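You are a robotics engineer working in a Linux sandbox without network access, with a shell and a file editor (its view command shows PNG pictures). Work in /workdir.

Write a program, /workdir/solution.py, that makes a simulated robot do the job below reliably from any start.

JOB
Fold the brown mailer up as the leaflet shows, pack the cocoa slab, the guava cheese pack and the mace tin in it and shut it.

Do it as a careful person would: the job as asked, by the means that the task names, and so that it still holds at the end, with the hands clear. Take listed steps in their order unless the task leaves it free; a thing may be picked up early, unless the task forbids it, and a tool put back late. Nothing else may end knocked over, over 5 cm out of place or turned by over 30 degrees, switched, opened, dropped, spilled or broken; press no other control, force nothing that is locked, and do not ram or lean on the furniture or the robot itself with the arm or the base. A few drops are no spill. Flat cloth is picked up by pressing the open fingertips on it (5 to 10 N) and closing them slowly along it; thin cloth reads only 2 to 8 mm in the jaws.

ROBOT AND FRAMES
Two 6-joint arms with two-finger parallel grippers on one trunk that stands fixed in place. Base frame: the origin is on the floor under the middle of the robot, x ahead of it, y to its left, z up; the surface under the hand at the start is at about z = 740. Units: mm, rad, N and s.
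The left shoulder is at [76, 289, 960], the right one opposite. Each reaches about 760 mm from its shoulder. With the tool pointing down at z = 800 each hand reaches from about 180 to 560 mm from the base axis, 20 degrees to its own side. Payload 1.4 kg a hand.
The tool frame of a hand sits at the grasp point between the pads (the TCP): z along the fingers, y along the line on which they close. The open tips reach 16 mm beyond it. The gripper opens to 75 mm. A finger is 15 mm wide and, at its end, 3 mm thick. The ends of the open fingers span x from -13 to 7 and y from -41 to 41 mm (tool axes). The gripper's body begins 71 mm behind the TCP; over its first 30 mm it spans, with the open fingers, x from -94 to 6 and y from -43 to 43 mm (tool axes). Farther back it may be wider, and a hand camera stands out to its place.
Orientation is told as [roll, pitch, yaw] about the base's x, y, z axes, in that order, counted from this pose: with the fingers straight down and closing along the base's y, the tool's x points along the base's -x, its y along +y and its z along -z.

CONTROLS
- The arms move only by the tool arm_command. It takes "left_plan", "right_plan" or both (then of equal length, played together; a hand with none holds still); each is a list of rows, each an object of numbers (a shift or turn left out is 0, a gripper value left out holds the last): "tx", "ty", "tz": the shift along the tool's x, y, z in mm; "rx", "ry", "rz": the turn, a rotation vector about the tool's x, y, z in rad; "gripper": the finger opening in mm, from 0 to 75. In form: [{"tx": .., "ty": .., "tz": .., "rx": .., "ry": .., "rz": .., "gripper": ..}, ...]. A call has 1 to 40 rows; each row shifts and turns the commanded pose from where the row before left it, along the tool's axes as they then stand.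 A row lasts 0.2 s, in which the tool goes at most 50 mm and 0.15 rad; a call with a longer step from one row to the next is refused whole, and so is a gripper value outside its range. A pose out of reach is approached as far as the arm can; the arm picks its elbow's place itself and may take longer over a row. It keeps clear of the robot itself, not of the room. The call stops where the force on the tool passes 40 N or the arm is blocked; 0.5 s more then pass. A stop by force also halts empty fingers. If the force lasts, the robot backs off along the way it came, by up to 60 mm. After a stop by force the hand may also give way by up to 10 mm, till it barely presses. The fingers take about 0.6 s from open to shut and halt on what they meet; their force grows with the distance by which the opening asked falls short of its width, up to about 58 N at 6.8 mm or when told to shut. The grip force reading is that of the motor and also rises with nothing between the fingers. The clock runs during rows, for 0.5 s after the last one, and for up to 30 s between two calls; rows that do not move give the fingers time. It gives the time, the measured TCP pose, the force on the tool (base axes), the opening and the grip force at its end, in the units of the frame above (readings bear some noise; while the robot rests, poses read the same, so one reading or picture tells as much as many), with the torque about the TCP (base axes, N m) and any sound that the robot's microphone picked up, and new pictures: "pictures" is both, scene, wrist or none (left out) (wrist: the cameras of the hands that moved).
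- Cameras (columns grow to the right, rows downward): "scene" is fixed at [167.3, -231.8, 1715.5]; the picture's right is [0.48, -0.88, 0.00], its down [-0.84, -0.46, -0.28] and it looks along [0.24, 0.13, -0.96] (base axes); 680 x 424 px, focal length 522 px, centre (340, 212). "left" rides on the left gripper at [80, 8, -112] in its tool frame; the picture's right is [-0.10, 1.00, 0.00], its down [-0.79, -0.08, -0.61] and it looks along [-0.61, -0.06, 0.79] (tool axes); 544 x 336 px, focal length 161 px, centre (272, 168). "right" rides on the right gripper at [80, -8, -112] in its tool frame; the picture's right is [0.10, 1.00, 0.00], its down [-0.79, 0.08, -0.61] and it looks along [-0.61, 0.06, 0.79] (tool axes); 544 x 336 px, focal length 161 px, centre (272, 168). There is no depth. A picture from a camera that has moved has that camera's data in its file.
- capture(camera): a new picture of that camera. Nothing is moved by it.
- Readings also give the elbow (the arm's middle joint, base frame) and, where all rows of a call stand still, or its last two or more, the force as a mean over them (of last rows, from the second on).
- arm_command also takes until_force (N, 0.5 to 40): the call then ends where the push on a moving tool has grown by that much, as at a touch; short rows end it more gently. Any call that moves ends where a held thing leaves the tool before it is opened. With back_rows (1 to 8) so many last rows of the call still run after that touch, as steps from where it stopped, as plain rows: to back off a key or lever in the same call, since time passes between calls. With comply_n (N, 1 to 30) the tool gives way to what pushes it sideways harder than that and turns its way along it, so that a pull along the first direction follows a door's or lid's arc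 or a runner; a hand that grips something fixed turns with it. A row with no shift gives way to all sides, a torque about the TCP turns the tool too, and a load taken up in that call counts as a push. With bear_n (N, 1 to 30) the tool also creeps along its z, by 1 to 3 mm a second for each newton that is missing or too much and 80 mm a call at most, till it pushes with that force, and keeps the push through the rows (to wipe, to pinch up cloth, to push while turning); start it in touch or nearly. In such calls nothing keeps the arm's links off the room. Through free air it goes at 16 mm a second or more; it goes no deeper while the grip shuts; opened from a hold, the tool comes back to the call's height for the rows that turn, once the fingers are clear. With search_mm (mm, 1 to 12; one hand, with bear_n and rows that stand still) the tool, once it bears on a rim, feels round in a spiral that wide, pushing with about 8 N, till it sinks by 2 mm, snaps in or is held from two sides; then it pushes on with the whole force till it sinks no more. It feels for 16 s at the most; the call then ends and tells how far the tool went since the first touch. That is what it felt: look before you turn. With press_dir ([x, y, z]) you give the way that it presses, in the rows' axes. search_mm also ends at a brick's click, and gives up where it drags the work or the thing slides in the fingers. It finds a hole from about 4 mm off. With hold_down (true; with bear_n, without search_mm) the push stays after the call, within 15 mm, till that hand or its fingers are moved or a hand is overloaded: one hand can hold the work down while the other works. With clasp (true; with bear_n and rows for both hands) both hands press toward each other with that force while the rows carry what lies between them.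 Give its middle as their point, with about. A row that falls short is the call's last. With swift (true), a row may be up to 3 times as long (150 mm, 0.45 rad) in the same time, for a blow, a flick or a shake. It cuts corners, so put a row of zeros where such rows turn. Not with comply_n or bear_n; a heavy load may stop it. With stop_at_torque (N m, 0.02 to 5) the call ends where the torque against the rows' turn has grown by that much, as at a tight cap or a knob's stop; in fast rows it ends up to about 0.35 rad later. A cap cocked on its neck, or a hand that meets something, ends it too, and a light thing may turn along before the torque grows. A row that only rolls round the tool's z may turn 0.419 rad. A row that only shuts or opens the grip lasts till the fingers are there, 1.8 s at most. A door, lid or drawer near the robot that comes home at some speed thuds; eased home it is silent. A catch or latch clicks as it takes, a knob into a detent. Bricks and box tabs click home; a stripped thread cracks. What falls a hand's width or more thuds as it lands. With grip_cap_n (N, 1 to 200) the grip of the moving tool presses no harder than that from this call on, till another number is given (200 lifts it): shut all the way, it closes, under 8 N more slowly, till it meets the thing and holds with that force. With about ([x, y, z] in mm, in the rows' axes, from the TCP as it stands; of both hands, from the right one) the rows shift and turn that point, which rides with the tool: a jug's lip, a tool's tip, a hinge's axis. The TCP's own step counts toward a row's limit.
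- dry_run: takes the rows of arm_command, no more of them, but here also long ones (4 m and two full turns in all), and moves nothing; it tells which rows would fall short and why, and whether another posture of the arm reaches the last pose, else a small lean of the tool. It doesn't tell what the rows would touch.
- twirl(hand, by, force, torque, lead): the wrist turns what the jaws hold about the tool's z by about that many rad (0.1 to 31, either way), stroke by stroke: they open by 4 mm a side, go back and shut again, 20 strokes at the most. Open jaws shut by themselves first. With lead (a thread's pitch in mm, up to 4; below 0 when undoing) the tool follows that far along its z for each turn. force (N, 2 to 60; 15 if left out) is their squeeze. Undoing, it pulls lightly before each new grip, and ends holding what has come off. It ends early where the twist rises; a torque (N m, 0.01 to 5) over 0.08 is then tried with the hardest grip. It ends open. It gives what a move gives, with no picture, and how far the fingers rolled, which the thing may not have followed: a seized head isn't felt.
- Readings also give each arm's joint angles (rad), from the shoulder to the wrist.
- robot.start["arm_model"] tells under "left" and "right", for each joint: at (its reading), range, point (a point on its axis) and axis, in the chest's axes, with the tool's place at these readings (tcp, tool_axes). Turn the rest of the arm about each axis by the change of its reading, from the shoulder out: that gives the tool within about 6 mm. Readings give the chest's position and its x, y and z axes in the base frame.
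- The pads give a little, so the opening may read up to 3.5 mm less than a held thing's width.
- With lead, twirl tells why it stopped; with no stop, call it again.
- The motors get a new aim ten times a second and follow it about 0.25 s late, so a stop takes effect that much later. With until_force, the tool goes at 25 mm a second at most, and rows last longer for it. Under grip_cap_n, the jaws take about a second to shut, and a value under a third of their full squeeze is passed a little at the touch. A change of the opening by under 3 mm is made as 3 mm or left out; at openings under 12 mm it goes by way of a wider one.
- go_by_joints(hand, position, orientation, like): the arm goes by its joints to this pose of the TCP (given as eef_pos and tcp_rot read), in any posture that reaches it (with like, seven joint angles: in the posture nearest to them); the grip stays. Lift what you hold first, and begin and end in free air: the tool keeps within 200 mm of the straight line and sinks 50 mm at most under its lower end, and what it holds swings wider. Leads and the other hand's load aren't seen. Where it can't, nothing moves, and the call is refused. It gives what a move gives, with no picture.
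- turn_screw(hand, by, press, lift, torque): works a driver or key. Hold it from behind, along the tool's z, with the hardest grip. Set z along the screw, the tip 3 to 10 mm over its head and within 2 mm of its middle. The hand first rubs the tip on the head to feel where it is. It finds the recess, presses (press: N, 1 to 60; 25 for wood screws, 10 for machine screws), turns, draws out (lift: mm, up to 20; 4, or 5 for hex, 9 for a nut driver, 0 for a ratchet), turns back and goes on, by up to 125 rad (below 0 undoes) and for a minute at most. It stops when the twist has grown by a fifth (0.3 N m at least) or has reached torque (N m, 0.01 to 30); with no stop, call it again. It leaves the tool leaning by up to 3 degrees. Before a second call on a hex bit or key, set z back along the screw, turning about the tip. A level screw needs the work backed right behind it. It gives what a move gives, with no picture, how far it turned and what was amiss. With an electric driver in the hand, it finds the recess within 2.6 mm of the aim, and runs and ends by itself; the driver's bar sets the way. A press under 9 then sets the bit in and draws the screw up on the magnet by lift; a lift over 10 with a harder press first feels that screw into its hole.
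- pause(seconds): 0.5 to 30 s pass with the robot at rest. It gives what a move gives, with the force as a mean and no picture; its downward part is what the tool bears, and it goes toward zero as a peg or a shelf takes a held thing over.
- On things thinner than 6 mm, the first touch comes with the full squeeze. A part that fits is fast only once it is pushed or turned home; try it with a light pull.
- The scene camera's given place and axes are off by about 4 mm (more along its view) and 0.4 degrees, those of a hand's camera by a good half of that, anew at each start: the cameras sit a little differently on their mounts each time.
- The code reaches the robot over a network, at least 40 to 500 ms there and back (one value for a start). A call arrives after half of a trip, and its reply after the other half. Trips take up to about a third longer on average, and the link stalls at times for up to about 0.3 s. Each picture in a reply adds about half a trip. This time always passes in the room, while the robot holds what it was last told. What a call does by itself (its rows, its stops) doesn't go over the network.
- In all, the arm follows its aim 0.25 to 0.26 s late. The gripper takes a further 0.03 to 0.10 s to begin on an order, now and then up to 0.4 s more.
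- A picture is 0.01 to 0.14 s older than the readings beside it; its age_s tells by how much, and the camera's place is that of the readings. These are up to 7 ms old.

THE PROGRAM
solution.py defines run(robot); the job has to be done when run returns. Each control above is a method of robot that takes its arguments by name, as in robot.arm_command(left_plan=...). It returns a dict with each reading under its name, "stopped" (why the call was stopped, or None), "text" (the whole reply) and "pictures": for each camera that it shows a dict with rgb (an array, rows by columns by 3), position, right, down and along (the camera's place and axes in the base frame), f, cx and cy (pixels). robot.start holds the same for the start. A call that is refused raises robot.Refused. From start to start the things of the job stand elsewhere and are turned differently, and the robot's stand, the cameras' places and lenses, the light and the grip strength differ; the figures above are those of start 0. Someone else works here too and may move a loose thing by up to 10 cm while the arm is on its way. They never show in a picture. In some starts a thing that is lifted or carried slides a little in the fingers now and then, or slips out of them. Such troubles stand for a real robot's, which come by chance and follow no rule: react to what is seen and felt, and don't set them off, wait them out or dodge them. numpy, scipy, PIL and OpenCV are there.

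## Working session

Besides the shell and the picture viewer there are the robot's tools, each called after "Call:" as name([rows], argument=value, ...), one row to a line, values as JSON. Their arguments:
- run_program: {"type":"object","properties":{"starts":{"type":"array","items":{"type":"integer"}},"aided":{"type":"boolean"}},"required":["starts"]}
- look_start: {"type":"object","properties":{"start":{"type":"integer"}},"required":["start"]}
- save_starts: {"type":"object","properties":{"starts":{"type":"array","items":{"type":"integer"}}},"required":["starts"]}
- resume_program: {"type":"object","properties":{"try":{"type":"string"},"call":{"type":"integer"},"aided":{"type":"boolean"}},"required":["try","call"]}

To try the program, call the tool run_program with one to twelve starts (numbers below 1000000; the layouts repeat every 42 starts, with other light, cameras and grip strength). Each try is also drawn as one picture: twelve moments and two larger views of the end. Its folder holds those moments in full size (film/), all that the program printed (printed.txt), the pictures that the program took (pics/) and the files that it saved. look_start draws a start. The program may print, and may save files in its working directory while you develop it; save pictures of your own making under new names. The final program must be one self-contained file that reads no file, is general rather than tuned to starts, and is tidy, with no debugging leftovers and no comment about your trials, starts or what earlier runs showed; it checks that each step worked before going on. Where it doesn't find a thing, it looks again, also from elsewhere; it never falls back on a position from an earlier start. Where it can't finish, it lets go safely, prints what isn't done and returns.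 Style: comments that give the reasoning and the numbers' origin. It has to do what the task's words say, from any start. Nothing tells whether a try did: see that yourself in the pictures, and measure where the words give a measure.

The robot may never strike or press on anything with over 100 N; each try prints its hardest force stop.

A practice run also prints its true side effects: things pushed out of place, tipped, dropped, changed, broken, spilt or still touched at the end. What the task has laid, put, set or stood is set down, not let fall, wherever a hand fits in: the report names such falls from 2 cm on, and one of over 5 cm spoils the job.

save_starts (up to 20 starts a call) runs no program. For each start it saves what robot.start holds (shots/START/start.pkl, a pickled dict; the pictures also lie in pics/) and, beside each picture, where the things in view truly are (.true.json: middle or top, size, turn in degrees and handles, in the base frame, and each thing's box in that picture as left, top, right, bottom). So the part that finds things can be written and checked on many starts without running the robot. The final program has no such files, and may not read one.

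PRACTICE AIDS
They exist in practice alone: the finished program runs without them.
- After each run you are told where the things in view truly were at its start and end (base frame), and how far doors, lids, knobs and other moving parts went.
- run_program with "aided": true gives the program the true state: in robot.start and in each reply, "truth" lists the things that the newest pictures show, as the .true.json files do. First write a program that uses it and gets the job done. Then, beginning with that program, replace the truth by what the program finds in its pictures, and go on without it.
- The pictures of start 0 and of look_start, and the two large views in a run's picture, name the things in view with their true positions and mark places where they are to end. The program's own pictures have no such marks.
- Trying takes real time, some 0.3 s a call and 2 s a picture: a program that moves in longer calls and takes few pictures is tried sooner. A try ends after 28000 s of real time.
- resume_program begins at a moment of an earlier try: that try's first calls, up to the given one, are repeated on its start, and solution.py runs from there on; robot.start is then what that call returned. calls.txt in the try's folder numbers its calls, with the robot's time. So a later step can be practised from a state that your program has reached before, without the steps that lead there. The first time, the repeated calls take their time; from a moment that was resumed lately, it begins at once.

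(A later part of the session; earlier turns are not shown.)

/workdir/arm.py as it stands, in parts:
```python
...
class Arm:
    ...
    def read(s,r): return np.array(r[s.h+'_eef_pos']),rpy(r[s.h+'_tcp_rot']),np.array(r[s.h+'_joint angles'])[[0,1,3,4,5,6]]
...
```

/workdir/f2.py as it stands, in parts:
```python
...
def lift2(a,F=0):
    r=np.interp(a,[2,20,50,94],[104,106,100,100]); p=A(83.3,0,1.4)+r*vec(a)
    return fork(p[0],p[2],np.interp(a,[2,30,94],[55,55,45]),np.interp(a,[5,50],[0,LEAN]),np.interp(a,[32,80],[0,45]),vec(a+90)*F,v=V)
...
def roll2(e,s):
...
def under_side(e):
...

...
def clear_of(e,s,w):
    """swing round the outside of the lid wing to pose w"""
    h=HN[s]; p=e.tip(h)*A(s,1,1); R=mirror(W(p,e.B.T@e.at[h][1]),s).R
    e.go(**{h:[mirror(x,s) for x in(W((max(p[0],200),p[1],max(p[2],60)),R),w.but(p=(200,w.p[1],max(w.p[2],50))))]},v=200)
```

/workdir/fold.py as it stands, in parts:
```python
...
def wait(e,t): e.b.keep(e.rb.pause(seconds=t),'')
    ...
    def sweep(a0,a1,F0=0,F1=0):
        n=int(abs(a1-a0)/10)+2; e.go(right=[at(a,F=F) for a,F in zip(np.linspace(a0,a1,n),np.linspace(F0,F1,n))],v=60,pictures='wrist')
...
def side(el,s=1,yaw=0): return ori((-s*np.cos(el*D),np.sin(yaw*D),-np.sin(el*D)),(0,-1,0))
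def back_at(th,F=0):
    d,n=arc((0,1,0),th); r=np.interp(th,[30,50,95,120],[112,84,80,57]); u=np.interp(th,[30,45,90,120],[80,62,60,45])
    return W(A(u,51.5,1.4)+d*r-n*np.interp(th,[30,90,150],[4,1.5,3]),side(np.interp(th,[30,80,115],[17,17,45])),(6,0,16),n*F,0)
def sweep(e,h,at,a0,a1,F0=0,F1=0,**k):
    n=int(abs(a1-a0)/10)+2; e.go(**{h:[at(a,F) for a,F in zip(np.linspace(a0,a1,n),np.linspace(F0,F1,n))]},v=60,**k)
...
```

Call:
resume_program(try="058_start34", call=76, aided=true)

```text
start 34: the program ran to its end; ended at 292 s after 37 calls; force stops 0; side effects: spice mailer front is still touched; spice mailer right side is still touched; spice mailer right inner is still touched; picture: runs/060_start34/film.png
truly, at the start (base frame, mm): brown mailer middle [341.0, 49.0, 741.0], turned -81.0 degrees; cocoa slab middle [543.0, 255.0, 748.0], turned -61.0 degrees; brown mailer inside top [345.0, 50.0, 743.0], turned -81.0 degrees; guava cheese pack middle [552.0, 411.0, 748.0], turned -31.0 degrees; mace tin middle [595.0, -233.0, 748.0], turned -163.0 degrees; brown mailer right wall top middle [365.0, -101.0, 741.0], turned to -0.0 degrees (shut 90.0, open 0.0); brown mailer right outer wall middle [359.0, -65.0, 741.0], turned to -0.0 degrees (shut 90.0, open 0.0); brown mailer right front ear middle [276.0, -65.0, 741.0], turned to -0.0 degrees (shut 90.0, open 0.0); brown mailer right inner wall middle [370.0, -135.0, 741.0], turned to -0.0 degrees (shut 90.0, open 0.0); brown mailer right back ear middle [439.0, -39.0, 741.0], turned to 0.0 degrees (shut 90.0, open 0.0); brown mailer front wall middle [259.0, 36.0, 741.0], turned to 0.0 degrees (shut 90.0, open 0.0); brown mailer left inner wall middle [313.0, 234.0, 741.0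], turned to -0.0 degrees (shut 90.0, open 0.0); brown mailer left wall top middle [318.0, 199.0, 741.0], turned to -0.0 degrees (shut 90.0, open 0.0); brown mailer left outer wall middle [324.0, 164.0, 741.0], turned to -0.0 degrees (shut 90.0, open 0.0); brown mailer back wall middle [425.0, 62.0, 741.0], turned to -0.0 degrees (shut 90.0, open 0.0); brown mailer left front ear middle [244.0, 138.0, 741.0], turned to -0.0 degrees (shut 90.0, open 0.0)
truly, at the end (base frame, mm): brown mailer middle [385.0, 3.0, 741.0], turned -90.0 degrees; cocoa slab middle [543.0, 255.0, 748.0], turned -61.0 degrees; brown mailer inside top [389.0, 3.0, 743.0], turned -90.0 degrees; guava cheese pack middle [552.0, 411.0, 748.0], turned -31.0 degrees; mace tin middle [595.0, -233.0, 748.0], turned -163.0 degrees; brown mailer right inner wall middle [385.0, -62.0, 782.0], turned to 92.4 degrees (shut 90.0, open 0.0); brown mailer right outer wall middle [385.0, -82.0, 774.0], turned to 88.1 degrees (shut 90.0, open 0.0); brown mailer right wall top middle [385.0, -79.0, 808.0], turned to 62.3 degrees (shut 90.0, open 0.0); brown mailer right front ear middle [356.0, -77.0, 773.0], turned to 89.3 degrees (shut 90.0, open 0.0); brown mailer right back ear middle [429.0, -78.0, 779.0], turned to 88.5 degrees (shut 90.0, open 0.0); brown mailer left front ear middle [322.0, 103.0, 772.0], turned to -29.2 degrees (shut 90.0, open 0.0); brown mailer front wall middle [333.0, 3.0, 774.0], turned to 89.7 degrees (shut 90.0, open 0.0); brown mailer left outer wall middle [385.0, 119.0, 742.0], turned to 0.7 degrees (shut 90.0, open 0.0); brown mailer back wall middle [451.0, 3.0, 771.0], turned to 64.0 degrees (shut 90.0, open 0.0); brown mailer right lid wing middle [486.0, -93.0, 845.0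], turned to 0.2 degrees (shut 90.0, open 0.0); brown mailer left back ear middle [450.0, 105.0, 769.0], turned to -0.8 degrees (shut 90.0, open 0.0)
truly, parts that move: brown mailer right wall top turns from 90 (shut) to 0 (open) degrees: -0 at the start, -0 to 75.2 on the way, 62.3 at the end; brown mailer right outer wall turns from 90 (shut) to 0 (open) degrees: -0 at the start, -0 to 90.4 on the way, 88.1 at the end; brown mailer right front ear turns from 90 (shut) to 0 (open) degrees: -0 at the start, -29.2 to 138.6 on the way, 89.3 at the end; brown mailer right inner wall turns from 90 (shut) to 0 (open) degrees: -0 at the start, -0 to 110.8 on the way, 92.4 at the end; brown mailer right back ear turns from 90 (shut) to 0 (open) degrees: 0 at the start, -0.1 to 152.6 on the way, 88.5 at the end; brown mailer front wall turns from 90 (shut) to 0 (open) degrees: 0 at the start, 0 to 90 on the way, 89.7 at the end; brown mailer left inner wall turns from 90 (shut) to 0 (open) degrees: -0 at the start, -0 to 2.7 on the way, 1.3 at the end; brown mailer left wall top turns from 90 (shut) to 0 (open) degrees: -0 at the start, -0 to 4.2 on the way, 4.2 at the end
bearL=-1 | [383, -1, 742] -91  r[80.5 19.6 21.9]F[-4.   0.8 -2. ]
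ear1 150 front=90 back=61 lid=1 fearR=-29 bearR=153 fearL=-29 bearL=-1 | [384, 0, 741] -91  r[48.6 43.9 30. ]F[-2.7  1.9 -1.6]
rest front=90 fearR=-29 bearR=91 fearL=-29 bearL=-1 topL=1 | [384, 0, 742] -91 
    align [ 2.  -0.1  3.9] [0.5 0.4 0.6] 137
BODY right [123.1 -84.8  25. ] 170.0
BODY right [103.1 -84.8  13. ] 170.0
BODY right [103.1 -84.8  13. ] 170.0
BODY right [103.1 -84.8  13. ] 170.0
BODY right [107.6 -81.   13. ] 175.0
ear-1 15 front=90 back=63 fearR=18 bearR=91 fearL=-29 bearL=-1 innerL=1 | [384, 0, 741] -90  r[120.1 -45.6  15.6]F[-2.5  1.9 -2.3]
ear-1 50 front=90 back=63 fearR=53 bearR=91 fearL=-29 bearL=-1 innerL=1 | [384, 0, 741] -90  r[108.8 -18.6  21. ]F[-4.4  2.6 -3.7]
ear-1 95 front=90 back=63 fearR=102 bearR=91 fearL=-29 bearL=-1 | [384, 0, 741] -90  r[76.4 -9.8 21. ]F[-2.3  0.1 -1.2]
ear-1 150 front=90 back=63 fearR=139 bearR=91 fearL=-29 bearL=-1 innerL=1 | [384, 0, 742] -91  r[ 50.5 -23.4  16.9]F[-4.8 -2.5 -3.2]
rest front=90 back=63 fearR=83 bearR=91 fearL=-29 bearL=-1 | [384, 0, 742] -91 
    align [2.7 2.8 1.1] [ 0.7 -0.5  0.8] 147
tilted front=90 back=63 fearR=83 fearL=-29 bearL=-1 outerL=3 topL=4 innerL=3 | [385, 3, 763] -90 10
down front=90 back=64 fearR=83 bearR=91 outerR=12 topR=7 innerR=6 fearL=-29 bearL=-1 outerL=1 innerL=1 | [385, 3, 742] -90 
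lift 60 [57.6, 7.5, 6.6, 86.7, 91.2, 0.2] 89.8 63.6 [385.0, 3.0, 742.0] -90.0 25.8 0.0 [134.6   9.2  94. ] [-3.6  1.6 -1.4] [] 
lift 94 [90.2, 6.6, 5.8, 89.7, 91.2, 0.2] 89.7 63.6 [385.0, 3.0, 742.0] -90.0 43.5 0.0 [ 75.9   5.7 105.8] [-4.5  2.3 -3.2] [] 
turn145 [90.4, 37.4, 13.0, 90.1, 91.2, 0.2] 89.7 63.6 [385.0, 3.0, 741.0] -90.0 43.8 0.2 [53.2  4.5 91.6] [-5.2  3.  -5.4] [] 
t20 [90.4, 68.6, 13.8, 90.0, 91.3, 0.2] 89.7 63.6 [385.0, 3.0, 741.0] -90.0 43.7 0.4 [85.2  5.1 57.1] [-1.8  1.5 -5.3] [] 
t0 [90.2, 72.9, 33.8, 89.7, 91.9, 0.2] 89.7 63.7 [385.0, 3.0, 741.0] -90.0 43.5 0.0 [84.8  5.9 57.6] [-0.1  0.4 -3.8] [] 
down [90.2, 75.2, 62.7, 89.8, 93.1, 0.2] 89.7 63.8 [385.0, 3.0, 741.0] -90.0 43.7 0.5 [84.5 11.  29.8] [-0.8  1.  -5. ] [] 
squeezed [89.6, 70.2, 105.0, 89.5, 89.8, 0.2] 89.7 63.8 [385.0, 3.0, 741.0] -90.0 12.2 14.3 [83.4 11.1 23.7] [ 0.2 -1.6 -0.3] [] 
harder [90.0, 69.2, 110.8, 89.5, 89.6, 0.2] 89.7 63.9 [385.0, 3.0, 741.0] -90.0 8.6 34.8 [84.8 10.8 24.1] [-0.1 -1.3 -0.9] [] 
open [88.1, 62.3, 92.4, 89.3, 88.5, 0.2] 89.7 64.0 [385.0, 3.0, 741.0] -90.0 29.8 0.7 [85.2 10.8 27.2] [-0.4 -0.1 -1.9] []
```

```bash
cd /workdir
grep -n "" runs/060_start34/calls.txt | sed -n 96,104p; sed -n 20,27p runs/060_start34/log.txt | cut -c1-120
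python3 - <<'E'
s=open('/workdir/f2.py').read()
s+='''
def tap_back(e):
    w=back_at(50).but(d=(-10,0,0)); clear_of(e,1,w); e.go(right=[w],v=120); sweep(e,'right',lambda a,F:back_at(a,F).but(d=(-10,0,0)),50,97,0,1.5,pictures='wrist'); e.st('tapB','right'); wait(e,2)
    e.go(right=[back_at(70),back_at(70).but(d=(140,0,10))],pictures='wrist'); e.st('rest')
'''
open('/workdir/f2.py','w').write(s)
E
cat > solution.py <<'E'
import sys; sys.path.insert(0,'/workdir')
from f2 import *
def run(robot):
    e=Ex(robot,34); tap_back(e); clear_of(e,1,lift2(2)); under_side(e); roll2(e,1)
E
```

```text
96:96 260.2 s pause
97:97 263.4 s arm_command
98:98 264.9 s arm_command
99:99 266.2 s arm_command
100:100 268.1 s arm_command
101:101 268.3 s capture
102:102 269.4 s arm_command
103:103 271.7 s arm_command
104:104 273.3 s arm_command
#24 t=268.1  r: p=[393.9, -267.5, 808.2] e=[-2.8, 0.7, -4.5] F=[-3.0, 2.4, 0.8] g=0.0  
#26 t=269.4  l: p=[328.8, 63.1, 812.1] e=[-0.6, 1.1, 0.9] F=[-0.8, 0.3, 1.2] g=2.9  
#27 t=271.7  r: p=[392.0, -196.9, 757.6] e=[-2.8, 2.5, -1.6] F=[2.1, -0.4, -0.7] g=0.0  
#28 t=273.3  l: p=[327.5, 53.5, 797.8] e=[-17.1, 19.6, -25.0] F=[-0.5, 0.9, 9.4] g=2.9  
#29 t=276.1  r: p=[378.2, -150.0, 846.8] e=[-3.7, 5.3, -1.7] F=[0.3, -1.2, -1.9] g=25.8  
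#30 t=278.9  r: p=[375.5, -94.7, 855.1] e=[-2.3, 4.2, -2.1] F=[-2.1, -3.6, 2.6] g=43.5  
#31 t=280.7  r: p=[374.4, -71.1, 840.7] e=[-9.8, -0.7, -15.8] F=[-1.6, -1.6, 3.6] g=43.8  
#32 t=282.2  r: p=[376.2, -56.4, 831.9] e=[-10.7, -1.7, -13.8] F=[-0.8, -2.4, 1.8] g=43.7  
```

```bash
cd /workdir && cat solution.py && wc -l *.py
```

```text
import sys; sys.path.insert(0,'/workdir')
from f2 import *
def run(robot):
    e=Ex(robot,34); tap_back(e); clear_of(e,1,lift2(2)); under_side(e); roll2(e,1)
# NOTES (survive compaction)
Leaflet: 1 blank; 2 front+back wall up; 3 ears in; 4 outer walls up; 5 inner walls rolled over (tabs in slots); 6 wings+tuck flap folded; 7 shut (flap inside front wall).
Mailer frame (u,v), truth yaw = angle of u; v toward lid. base u+-83.3, v+-51.5, t~3, table z=740. Same size in all 42 layouts; any yaw; centre x 238..496, y -290..107.
 front wall hinge v=-51.5 (65 high, u+-79.8, thumb notch); back wall v=51.5..116.5; ears hinge u=+-79.8; outer wall hinge +-83.3, top 148.3, inner 155..~218; lid 116.5..216; wings hinge +-72; tuck flap hinge 216.
 items 16 thick: cocoa 85x45 (dark red), guava 70x42 (pink) on left; mace 62x44 (yellow) on right.
Scene cam blocked by plant: fully in layout 12; partly 6,8,16,25. Glare in 11,39,21,33,41. shots/N has start pics for N=0..41. tmp/mont.py OUT COLS SCALE files = montage
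   54 arm.py
  119 ex.py
   77 f2.py
  132 fold.py
   47 geo.py
   90 lib.py
   43 opt.py
    4 solution.py
  121 vis.py
  687 total
```

```bash
cd /workdir && cat ex.py f2.py
```

```text
from arm import *
np.set_printoptions(precision=1,suppress=True,linewidth=200)
def unit(v): v=np.asarray(v,float); return v/np.linalg.norm(v)
def ori(z,x):
    z=unit(z); x=unit(np.asarray(x,float)-z*(z@np.asarray(x,float))); return np.c_[x,np.cross(z,x),z]
HAND=np.array([(x,y,z) for x in(-94,6) for y in(-43,43) for z in(-101,-71)]+[(0,-43,16),(0,43,16),(97,-15,-112),(97,15,-112)],float)
CHECK=[None]
class W:
    """tool point `off` at p (mailer frame), tool axes R, pushing with F"""
    def __init__(s,p,R,off=(0,0,16),F=(0,0,0),g=None): s.p,s.R,s.off,s.F,s.g=A(*p),R,A(*off),A(*F),g
    def but(s,**k):
        d=dict(p=s.p,R=s.R,off=s.off,F=s.F,g=s.g); dp=k.pop('d',None); d.update(k)
        if dp is not None: d['p']=A(*d['p'])+dp
        return W(**d)
class Ex:
    def __init__(s,robot,cal=None):
        st=robot.start; s.rb=robot
        cmd=None; ever={}; st0=st
        if st.get('time_s',0)>0:
            import glob
            st0=load('/workdir/runs/020_start34')[0]
            for d in sorted(glob.glob('/workdir/runs/*_start34'))[::-1]:
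                if not os.path.exists(d+'/log.pkl'): continue
                ever={}
                for r in load(d):
                    ever.update({t['name'].replace('brown mailer ',''):t for t in r.get('truth',[])})
                    if r['tag']!='start' and abs(r.get('time_s',-1)-st['time_s'])<.3 and all(np.abs(A(*r.get(h+'_eef_pos',(0,0,0)))-st[h+'_eef_pos']).max()<1 for h in('left','right')):
                        cmd=r['cmd']; break
                if cmd: break
            assert cmd
        s.b=Bot(robot,cmd); s.b.ever={**ever,**getattr(s.b,'ever',{})}; s.arm={h:Arm(h,st0) for h in('left','right')}
        X=pickle.load(open(f'/workdir/tmp/calib{cal}.pkl','rb'))
        for h in X: s.arm[h].x=X[h]; s.arm[h].trim=A(0,0,-3)
        s.at={}
        for h,a in s.arm.items(): rd=a.read(st); a.q=rd[2]; s.at[h]=(*a.true(rd),np.zeros(3),A(0,0,16))
        s.relocate()
    def save(s): pickle.dump(dict(cmd=s.b.cmd,arm=s.arm,at=s.at,B=s.B,c=s.c,ever=s.b.ever),open(f'state{s.b.n}.pkl','wb'))
    def relocate(s):
        x,y,a=true_pose(s.b.ever); s.B=Rz(a); s.c=A(x,y,TABLE)
    def go(s,left=None,right=None,v=100,w=.7,**kw):
        Ws={h:(x if isinstance(x,list) else [x]) for h,x in(('left',left),('right',right)) if x is not None}
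        out={h:[] for h in Ws}; seen=set()
        for k in range(max(map(len,Ws.values()))):
            seg={}; n=1
            for h in Ws:
                t=Ws[h][min(k,len(Ws[h])-1)]; p0,Ra,F0,_=s.at[h]; p0=p0+Ra@t.off
                p1,Rb,F1=s.c+s.B@t.p,s.B@t.R,s.B@t.F; r=lg(Ra.T@Rb); seg[h]=(p0,p1,Ra,r,F0,F1,t)
                n=max(n,np.ceil(np.linalg.norm(p1-p0)/(v*.2)),np.ceil(np.linalg.norm(r)/(w*.19)),np.ceil(np.linalg.norm(F1-F0)/3))
                s.at[h]=(p1-Rb@t.off,Rb,F1,t.off)
            for h,(p0,p1,Ra,r,F0,F1,t) in seg.items():
                a=s.arm[h]
                for f in np.arange(1,n+1)/n:
                    R=Ra@rv(r*f); c,q,e,m=a.solve(p0+(p1-p0)*f-R@t.off,R,F0+(F1-F0)*f,t.off); a.q=q
                    if e>2 or m<-.02: raise RuntimeError(f'UNREACH {h} {t.p} {e:.1f} {q.round(2)} {m:.2f}')
                    HP=HAND@c[1].T+c[0]
                    if CHECK[0] and (f==1 or int(f*n+.5)%2==0):
                        hit=CHECK[0](W(s.B.T@(p0+(p1-p0)*f-s.c),s.B.T@R,t.off),s.b.r[h+'_finger_gap'] if t.g is None else t.g,a.s,true_angles(s.b.ever))
                        if hit and hit not in seen: seen.add(hit); print('HIT',h,hit,t.p)
                    if ((HP[:,0]<178)&(HP[:,2]<880)).any(): print('BODY',h,t.p,HP[:,0].min().round())
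                    out[h].append((*c,t.g))
        r=s.b.move(**out,v=245,w=.74,**kw)
        for h in s.arm:
            if r['stopped'] or any(k.startswith(h+' hand') for k in r): a=s.arm[h]; rd=a.read(r); a.q=rd[2]; s.at[h]=(*a.true(rd),np.zeros(3),s.at[h][3])
        return r
    def tip(s,h,off=None):
        a=s.arm[h]; p,R=a.true(a.read(s.b.r)); return s.B.T@(p+R@(s.at[h][3] if off is None else A(*off))-s.c)
    def force(s,h):
        a=s.arm[h]; rd=a.read(s.b.r); qc,_=a.K.ik(*s.b.cmd[h],rd[2]); q,_=a.K.ik(rd[0],rd[1],rd[2]); J=a.K.jac(q); J=J[:3]+np.cross(J[3:].T,rd[1]@s.at[h][3]).T
        w=1/A(.4,.6,.5,.12,.12,.1); return s.B.T@np.linalg.lstsq(J.T/1000*w[:,None],(qc-q)*KP*w,rcond=None)[0]
    def st(s,tag,*hs):
        an=true_angles(s.b.truth); m=s.b.ever['brown mailer']
        print(tag,' '.join(f'{k}={v:.0f}' for k,v in an.items() if abs(v)>=.5),'|',[int(v) for v in m['centre']],int(m['yaw']),m['tilt'] or '',*[f"{h[0]}{s.tip(h)}F{s.force(h)}" for h in hs],*[v for k,v in s.b.r.items() if 'sound' in k or 'heard' in k or 'micro' in k],*[l for l in s.b.r['text'].split('\n') if 'click' in l])

UP=A(0,0,1)
def pad(out,t,cam,g):
    """tool axes and pad point of the outer finger; the tip points inward by t degrees"""
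    R=ori(-A(*out)*np.sin(t*D)-UP*np.cos(t*D),cam); return R,(0,g/2*np.sign(R[:,1]@A(*out)),16)
def arc(out,a): return A(*out)*np.cos(a*D)+UP*np.sin(a*D), -A(*out)*np.sin(a*D)+UP*np.cos(a*D)

def drag(e,x,y,yaw,F=2.5):
    L=W((-110,0,3),ori((.3,0,-1),(-1,-.5,0)),g=0); R=W((110,0,3),ori((-.3,0,-1),(1,-.5,0)),g=0)
    e.go(L.but(d=(0,0,50)),R.but(d=(0,0,50)),v=200)
    e.go([L.but(d=(0,0,6)),L.but(F=(0,0,-F))],[R.but(d=(0,0,6)),R.but(F=(0,0,-F))],v=60)
    e.B=Rz(yaw*D); e.c=A(x,y,TABLE)
    dl=np.zeros(3); dr=np.zeros(3)
    for k in range(3):
        e.go(L.but(F=(0,0,-F),d=dl),R.but(F=(0,0,-F),d=dr),v=50,w=.3)
        dl+=(L.p-e.tip('left'))*A(1,1,0); dr+=(R.p-e.tip('right'))*A(1,1,0)
    e.go([L,L.but(d=(0,0,70))],[R,R.but(d=(0,0,70))],pictures='both'); e.st('dragged'); e.relocate()

class Rocker:
    def __init__(s,e,h,out,cam,lean=0): s.e,s.h,s.out,s.cam,s.lean=e,h,A(*out),cam,lean
    def w(s,t,gap,F=0,g=None,dz=0):
        R,o=pad(s.out,t,s.cam,gap); return W(s.P+UP*dz,R@Ry(-s.lean*D),A(*o)*A(1,-1,1)+A(6*(s.lean>0),0,0),(0,0,-F),g)
    def go(s,x,**k): return s.e.go(**{s.h:x},**k)
    def show(s,t): b=s.e.b; s.e.st(t,s.h); print('   ',b.r[s.h+'_force'],b.r[s.h+'_finger_gap'],b.r[s.h+'_gripper_force'])
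    def land(s,P,F=18,t=3,high=30,g=75):
        s.P=A(*P); s.go([s.w(t,g,0,g,high)],v=200,grip_cap_n=200); s.go([s.w(t,g,0,g,10)]); align(s.e,s.h); s.go([s.w(t,g,0,g,6),s.w(t,g,1),s.w(t,g,1),s.w(t,g,F)],v=60)

def hold(e,h,w,F,high=60):
    e.go(**{h:w.but(d=(0,0,high))},v=200); e.go(**{h:[w.but(d=(0,0,6)),w.but(F=(0,0,-1)),w.but(F=(0,0,-1)),w.but(F=(0,0,-F))]},v=60)

def see(e,h,tag=''):
    """true tool pose in the mailer frame from the flat outline"""
    pic=e.b.cap(h); a=e.arm[h]; c,info=fit_cam(pic['rgb'],a.cam(a.read(e.b.r)),e.B,e.c,rads=(8,6,4,3,2),ang=true_angles(e.b.ever)); p,R=a.tool_of(c)
    p,R=e.B.T@(p-e.c),e.B.T@R; g=e.b.r[h+'_finger_gap']; an=true_angles(e.b.truth)
    pm,Rm=a.true(a.read(e.b.r))
    print(tag,p+R@A(0,g/2,16),p+R@A(0,-g/2,16),'g',g,e.b.r[h+'_gripper_force'],'err',p-e.B.T@(pm-e.c),lg(R@(e.B.T@Rm).T)/D,len(info['r']),{k:v for k,v in an.items() if abs(v)>.4})
    return p,R

def align(e,h):
    """shift the hand's model so that it agrees with what its camera sees of the blank"""
    sync(e,h); pic=e.b.cap(h); a=e.arm[h]; rd=a.read(e.b.r); c,info=fit_cam(pic['rgb'],a.cam(rd),e.B,e.c,rads=(8,6,4,3,2),ang=true_angles(e.b.ever)); p,R=a.tool_of(c); pm,Rm=a.true(rd)
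    d=(p+R@A(0,0,16))-(pm+Rm@A(0,0,16)); a.trim=a.trim+d*A(1,1,0); print('    align',d,lg(R@Rm.T)/D,len(info['r']))

def sync(e,h):
    p,R=e.b.pose(h)
    if np.linalg.norm(p-e.b.cmd[h][0])>7 or np.linalg.norm(lg(R.T@e.b.cmd[h][1]))>.04:
        print('SYNC',h,p-e.b.cmd[h][0]); e.b.cmd[h]=(p,R); a=e.arm[h]; rd=a.read(e.b.r); e.at[h]=(*a.true(rd),np.zeros(3),e.at[h][3])
from fold import *
import opt
def _hit(w,g,side,an):
    P,T=opt.cloud(w,g,side); k=(T=='body')|(T=='wrist')|(T=='cam'); d,who=opt.dists(P[k][::2],an)
    return (NAMES+['table'])[who[d.argmin()]]+'/'+T[k][::2][d.argmin()] if d.min()<1.5 else None
CHECK[0]=_hit
def turned(w,Q,o): o=A(*o); return W(o+Q@(w.p-o),Q@w.R,w.off,w.F,w.g)
PT=50; HB=HB.but(p=(-25,-15,2.8))
PINCH=W((-45,-51.5,42),ori((np.sin(PT*D),0,-np.cos(PT*D)),(-1,0,-1)),g=0)
FH=(0,-51.5,1.4)
def pinch_front(e,th=90):
    w=turned(PINCH,Rx((90-th)*D),FH); back=-w.R[:,2]
    e.go(left=[w.but(d=back*50+A(0,0,25),g=50)],v=150,grip_cap_n=200); align(e,'left')
    e.go(left=[w.but(g=50)],v=80); e.go(left=[w]*6,grip_cap_n=20); e.go(left=[PINCH]*2,pictures='wrist'); e.st('pinched','left'); print(gap(e,'left'))
def unpinch(e):
    w=PINCH.but(g=40); e.go(left=[PINCH,w,w,w,w.but(d=-w.R[:,2]*60+A(0,0,20))],v=120)
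def back2(th,F=0):
    d,n=arc((0,1,0),th); r=np.interp(th,[40,92,120],[172,165,57]); u=np.interp(th,[15,45,90,120],[35,40,45,45])
    return W(A(u,51.5,1.4)+d*r-n*np.interp(th,[15,45,90,150],[22,11,1.5,3]),side(np.interp(th,[15,30,80,115],[25,18,17,45])),(6,0,16),n*F,0)
def front2(e):
    park(e,-1)
    for i in range(4):
        rock(e,'right',(35,-48.5,2.8),(0,-1,0),(1,0,0),-32,F=15)
        if ang(e,'front')>8: break
    e.go(left=[HF.but(d=(0,0,60))]*4,grip_cap_n=200,v=200); hold(e,'left',HF,28); front_push(e); unhold(e,'left',HF,70)
def tilt(a): return turned(PINCH,Ry(-a*D),(-128,0,0))
def back_fold2(e,top=150):
    w=W((30,226,4),side(36),(6,0,16),g=0)
    e.go(right=[w.but(p=(190,90,110)),w.but(d=(100,-5,35))],v=150,grip_cap_n=200); align(e,'right')
    e.go(left=[tilt(7),tilt(14)],v=60,pictures='both'); e.st('tilted','left')
    e.go(right=[w.but(d=(70,0,0)),w],v=80,pictures='wrist'); e.st('under','right')
    e.go(left=[tilt(14),tilt(7),tilt(0)],right=[back2(15)],v=60); unpinch(e); e.b.cap('left'); e.b.cap('right'); e.st('let down'); e.relocate(); assert ang(e,'back')>3 or e.b.ever['brown mailer']['tilt']
def back_fold3(e,top=150):
    e.go(left=[HB.but(d=(0,0,80))]*3,grip_cap_n=200,v=200); hold(e,'left',HB,22,80)
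    for a,b,F0,F1 in((15,50,.5,1.1),(50,92,1.1,1.2)):
        sweep(e,'right',back2,a,b,F0,F1,pictures='wrist'); e.st(f'back {b}','right')
    wait(e,6); sweep(e,'right',back2,92,55,1,.5); unhold(e,'left',HB,80); e.b.cap('left'); e.st('rest'); e.relocate(); hold(e,'left',FAR,26,80)
    for a,b,F0,F1 in((55,95,.5,1.5),(95,135,1.5,5),(135,top,5,13)):
        sweep(e,'right',back2,a,b,F0,F1,pictures='wrist'); e.st(f'back {b}','right')
    wait(e,20); sweep(e,'right',back_at,top,85,4,0); e.go(right=[back_at(80),back_at(80).but(d=(100,0,20))],pictures='both'); e.st('back done'); e.relocate()

V=5
def lift2(a,F=0):
    r=np.interp(a,[2,20,50,94],[104,106,100,100]); p=A(83.3,0,1.4)+r*vec(a)
    return fork(p[0],p[2],np.interp(a,[2,30,94],[55,55,45]),np.interp(a,[5,50],[0,LEAN]),np.interp(a,[32,80],[0,45]),vec(a+90)*F,v=V)
def turn2(b,F=0):
    p=A(83.3,0,66.4)+np.interp(b,[100,145],[35,36])*vec(b)
    return fork(p[0],p[2],45,LEAN,45,vec(b+90)*F,v=V)
def swing(t,z=55,g=45,F=(0,0,0),gc=None): return fork(85.5,z,t,LEAN,g,F,finger=-1,v=V,gc=gc)
def roll2(e,s):
    h=HN[s]; G=lambda x,**k: e.go(**{h:[mirror(w,s) for w in x]},**k); c='RL'[s<0]
    def S(t):
        a=true_angles(e.b.ever); m=e.b.ever['brown mailer']; print(t,[a[k+c] for k in('outer','top','inner','fear','bear','wing')],a['front'],a['back'],m['centre'],m['yaw'],gap(e,h),e.b.r[h+'_gripper_force'],e.tip(h),e.force(h),[l for l in e.b.r['text'].split('\n') if 'click' in l or 'sound' in l],e.b.r['stopped'] or '')
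    for a,b,F0,F1 in((3,60,0,1.2),(60,94,1.2,1.4)):
        n=10; G([lift2(x,F) for x,F in zip(np.linspace(a,b,n),np.linspace(F0,F1,n))],v=60,pictures='wrist'); S(f'lift {b}')
    G([turn2(x,3) for x in(105,118,132,145)],v=40,pictures='wrist'); S('turn145')
    G([swing(30,F=(-2,0,-2.5)),swing(20,F=(-1,0,-3))],v=40,pictures='wrist'); S('t20')
    G([swing(10,F=(0,0,-3)),swing(0,F=(0,0,-3))],v=40,pictures='wrist'); S('t0')
    G([swing(0,38,F=(0,0,-2.5)),swing(0,22,F=(0,0,-2))],v=40,pictures='wrist'); S('down')
    G([swing(0,20,g,(0,0,-1),0) for g in(40,33,26,20,15,11,10,10,10,10,10,10)],v=60,pictures='wrist',grip_cap_n=20); S('squeezed')
    G([swing(0,20,10,(0,0,-1),0)]*4,pictures='wrist',grip_cap_n=35); S('harder')
    G([swing(0,20,g,gc=30) for g in(15,25,30,30,30)],v=60,pictures='wrist'); S('open')
def under_side(e):
    w=lift2(2); e.go(right=[w.but(d=(65,0,50))],v=150,pictures='wrist'); align(e,'right'); e.go(left=[tilt(5),tilt(11)],v=60,pictures='both'); e.st('tilted')
    e.go(right=[w.but(d=(50,0,0)),w.but(d=(-8,0,0))],v=80); e.go(left=[tilt(5),tilt(0),PINCH.but(F=(0,0,-8))],v=60,pictures='both'); e.st('down'); e.relocate()

def shift(e,x,y,yaw):
    e.B=Rz(yaw*D); e.c=A(x,y,TABLE); e.go(left=[PINCH]*2,v=60,w=.3,pictures='both'); e.st('shifted','left'); e.relocate()

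def clear_of(e,s,w):
    """swing round the outside of the lid wing to pose w"""
    h=HN[s]; p=e.tip(h)*A(s,1,1); R=mirror(W(p,e.B.T@e.at[h][1]),s).R
    e.go(**{h:[mirror(x,s) for x in(W((max(p[0],200),p[1],max(p[2],60)),R),w.but(p=(200,w.p[1],max(w.p[2],50))))]},v=200)

def tap_back(e):
    w=back_at(50).but(d=(-10,0,0)); clear_of(e,1,w); e.go(right=[w],v=120); sweep(e,'right',lambda a,F:back_at(a,F).but(d=(-10,0,0)),50,97,0,1.5,pictures='wrist'); e.st('tapB','right'); wait(e,2)
    e.go(right=[back_at(70),back_at(70).but(d=(140,0,10))],pictures='wrist'); e.st('rest')
```

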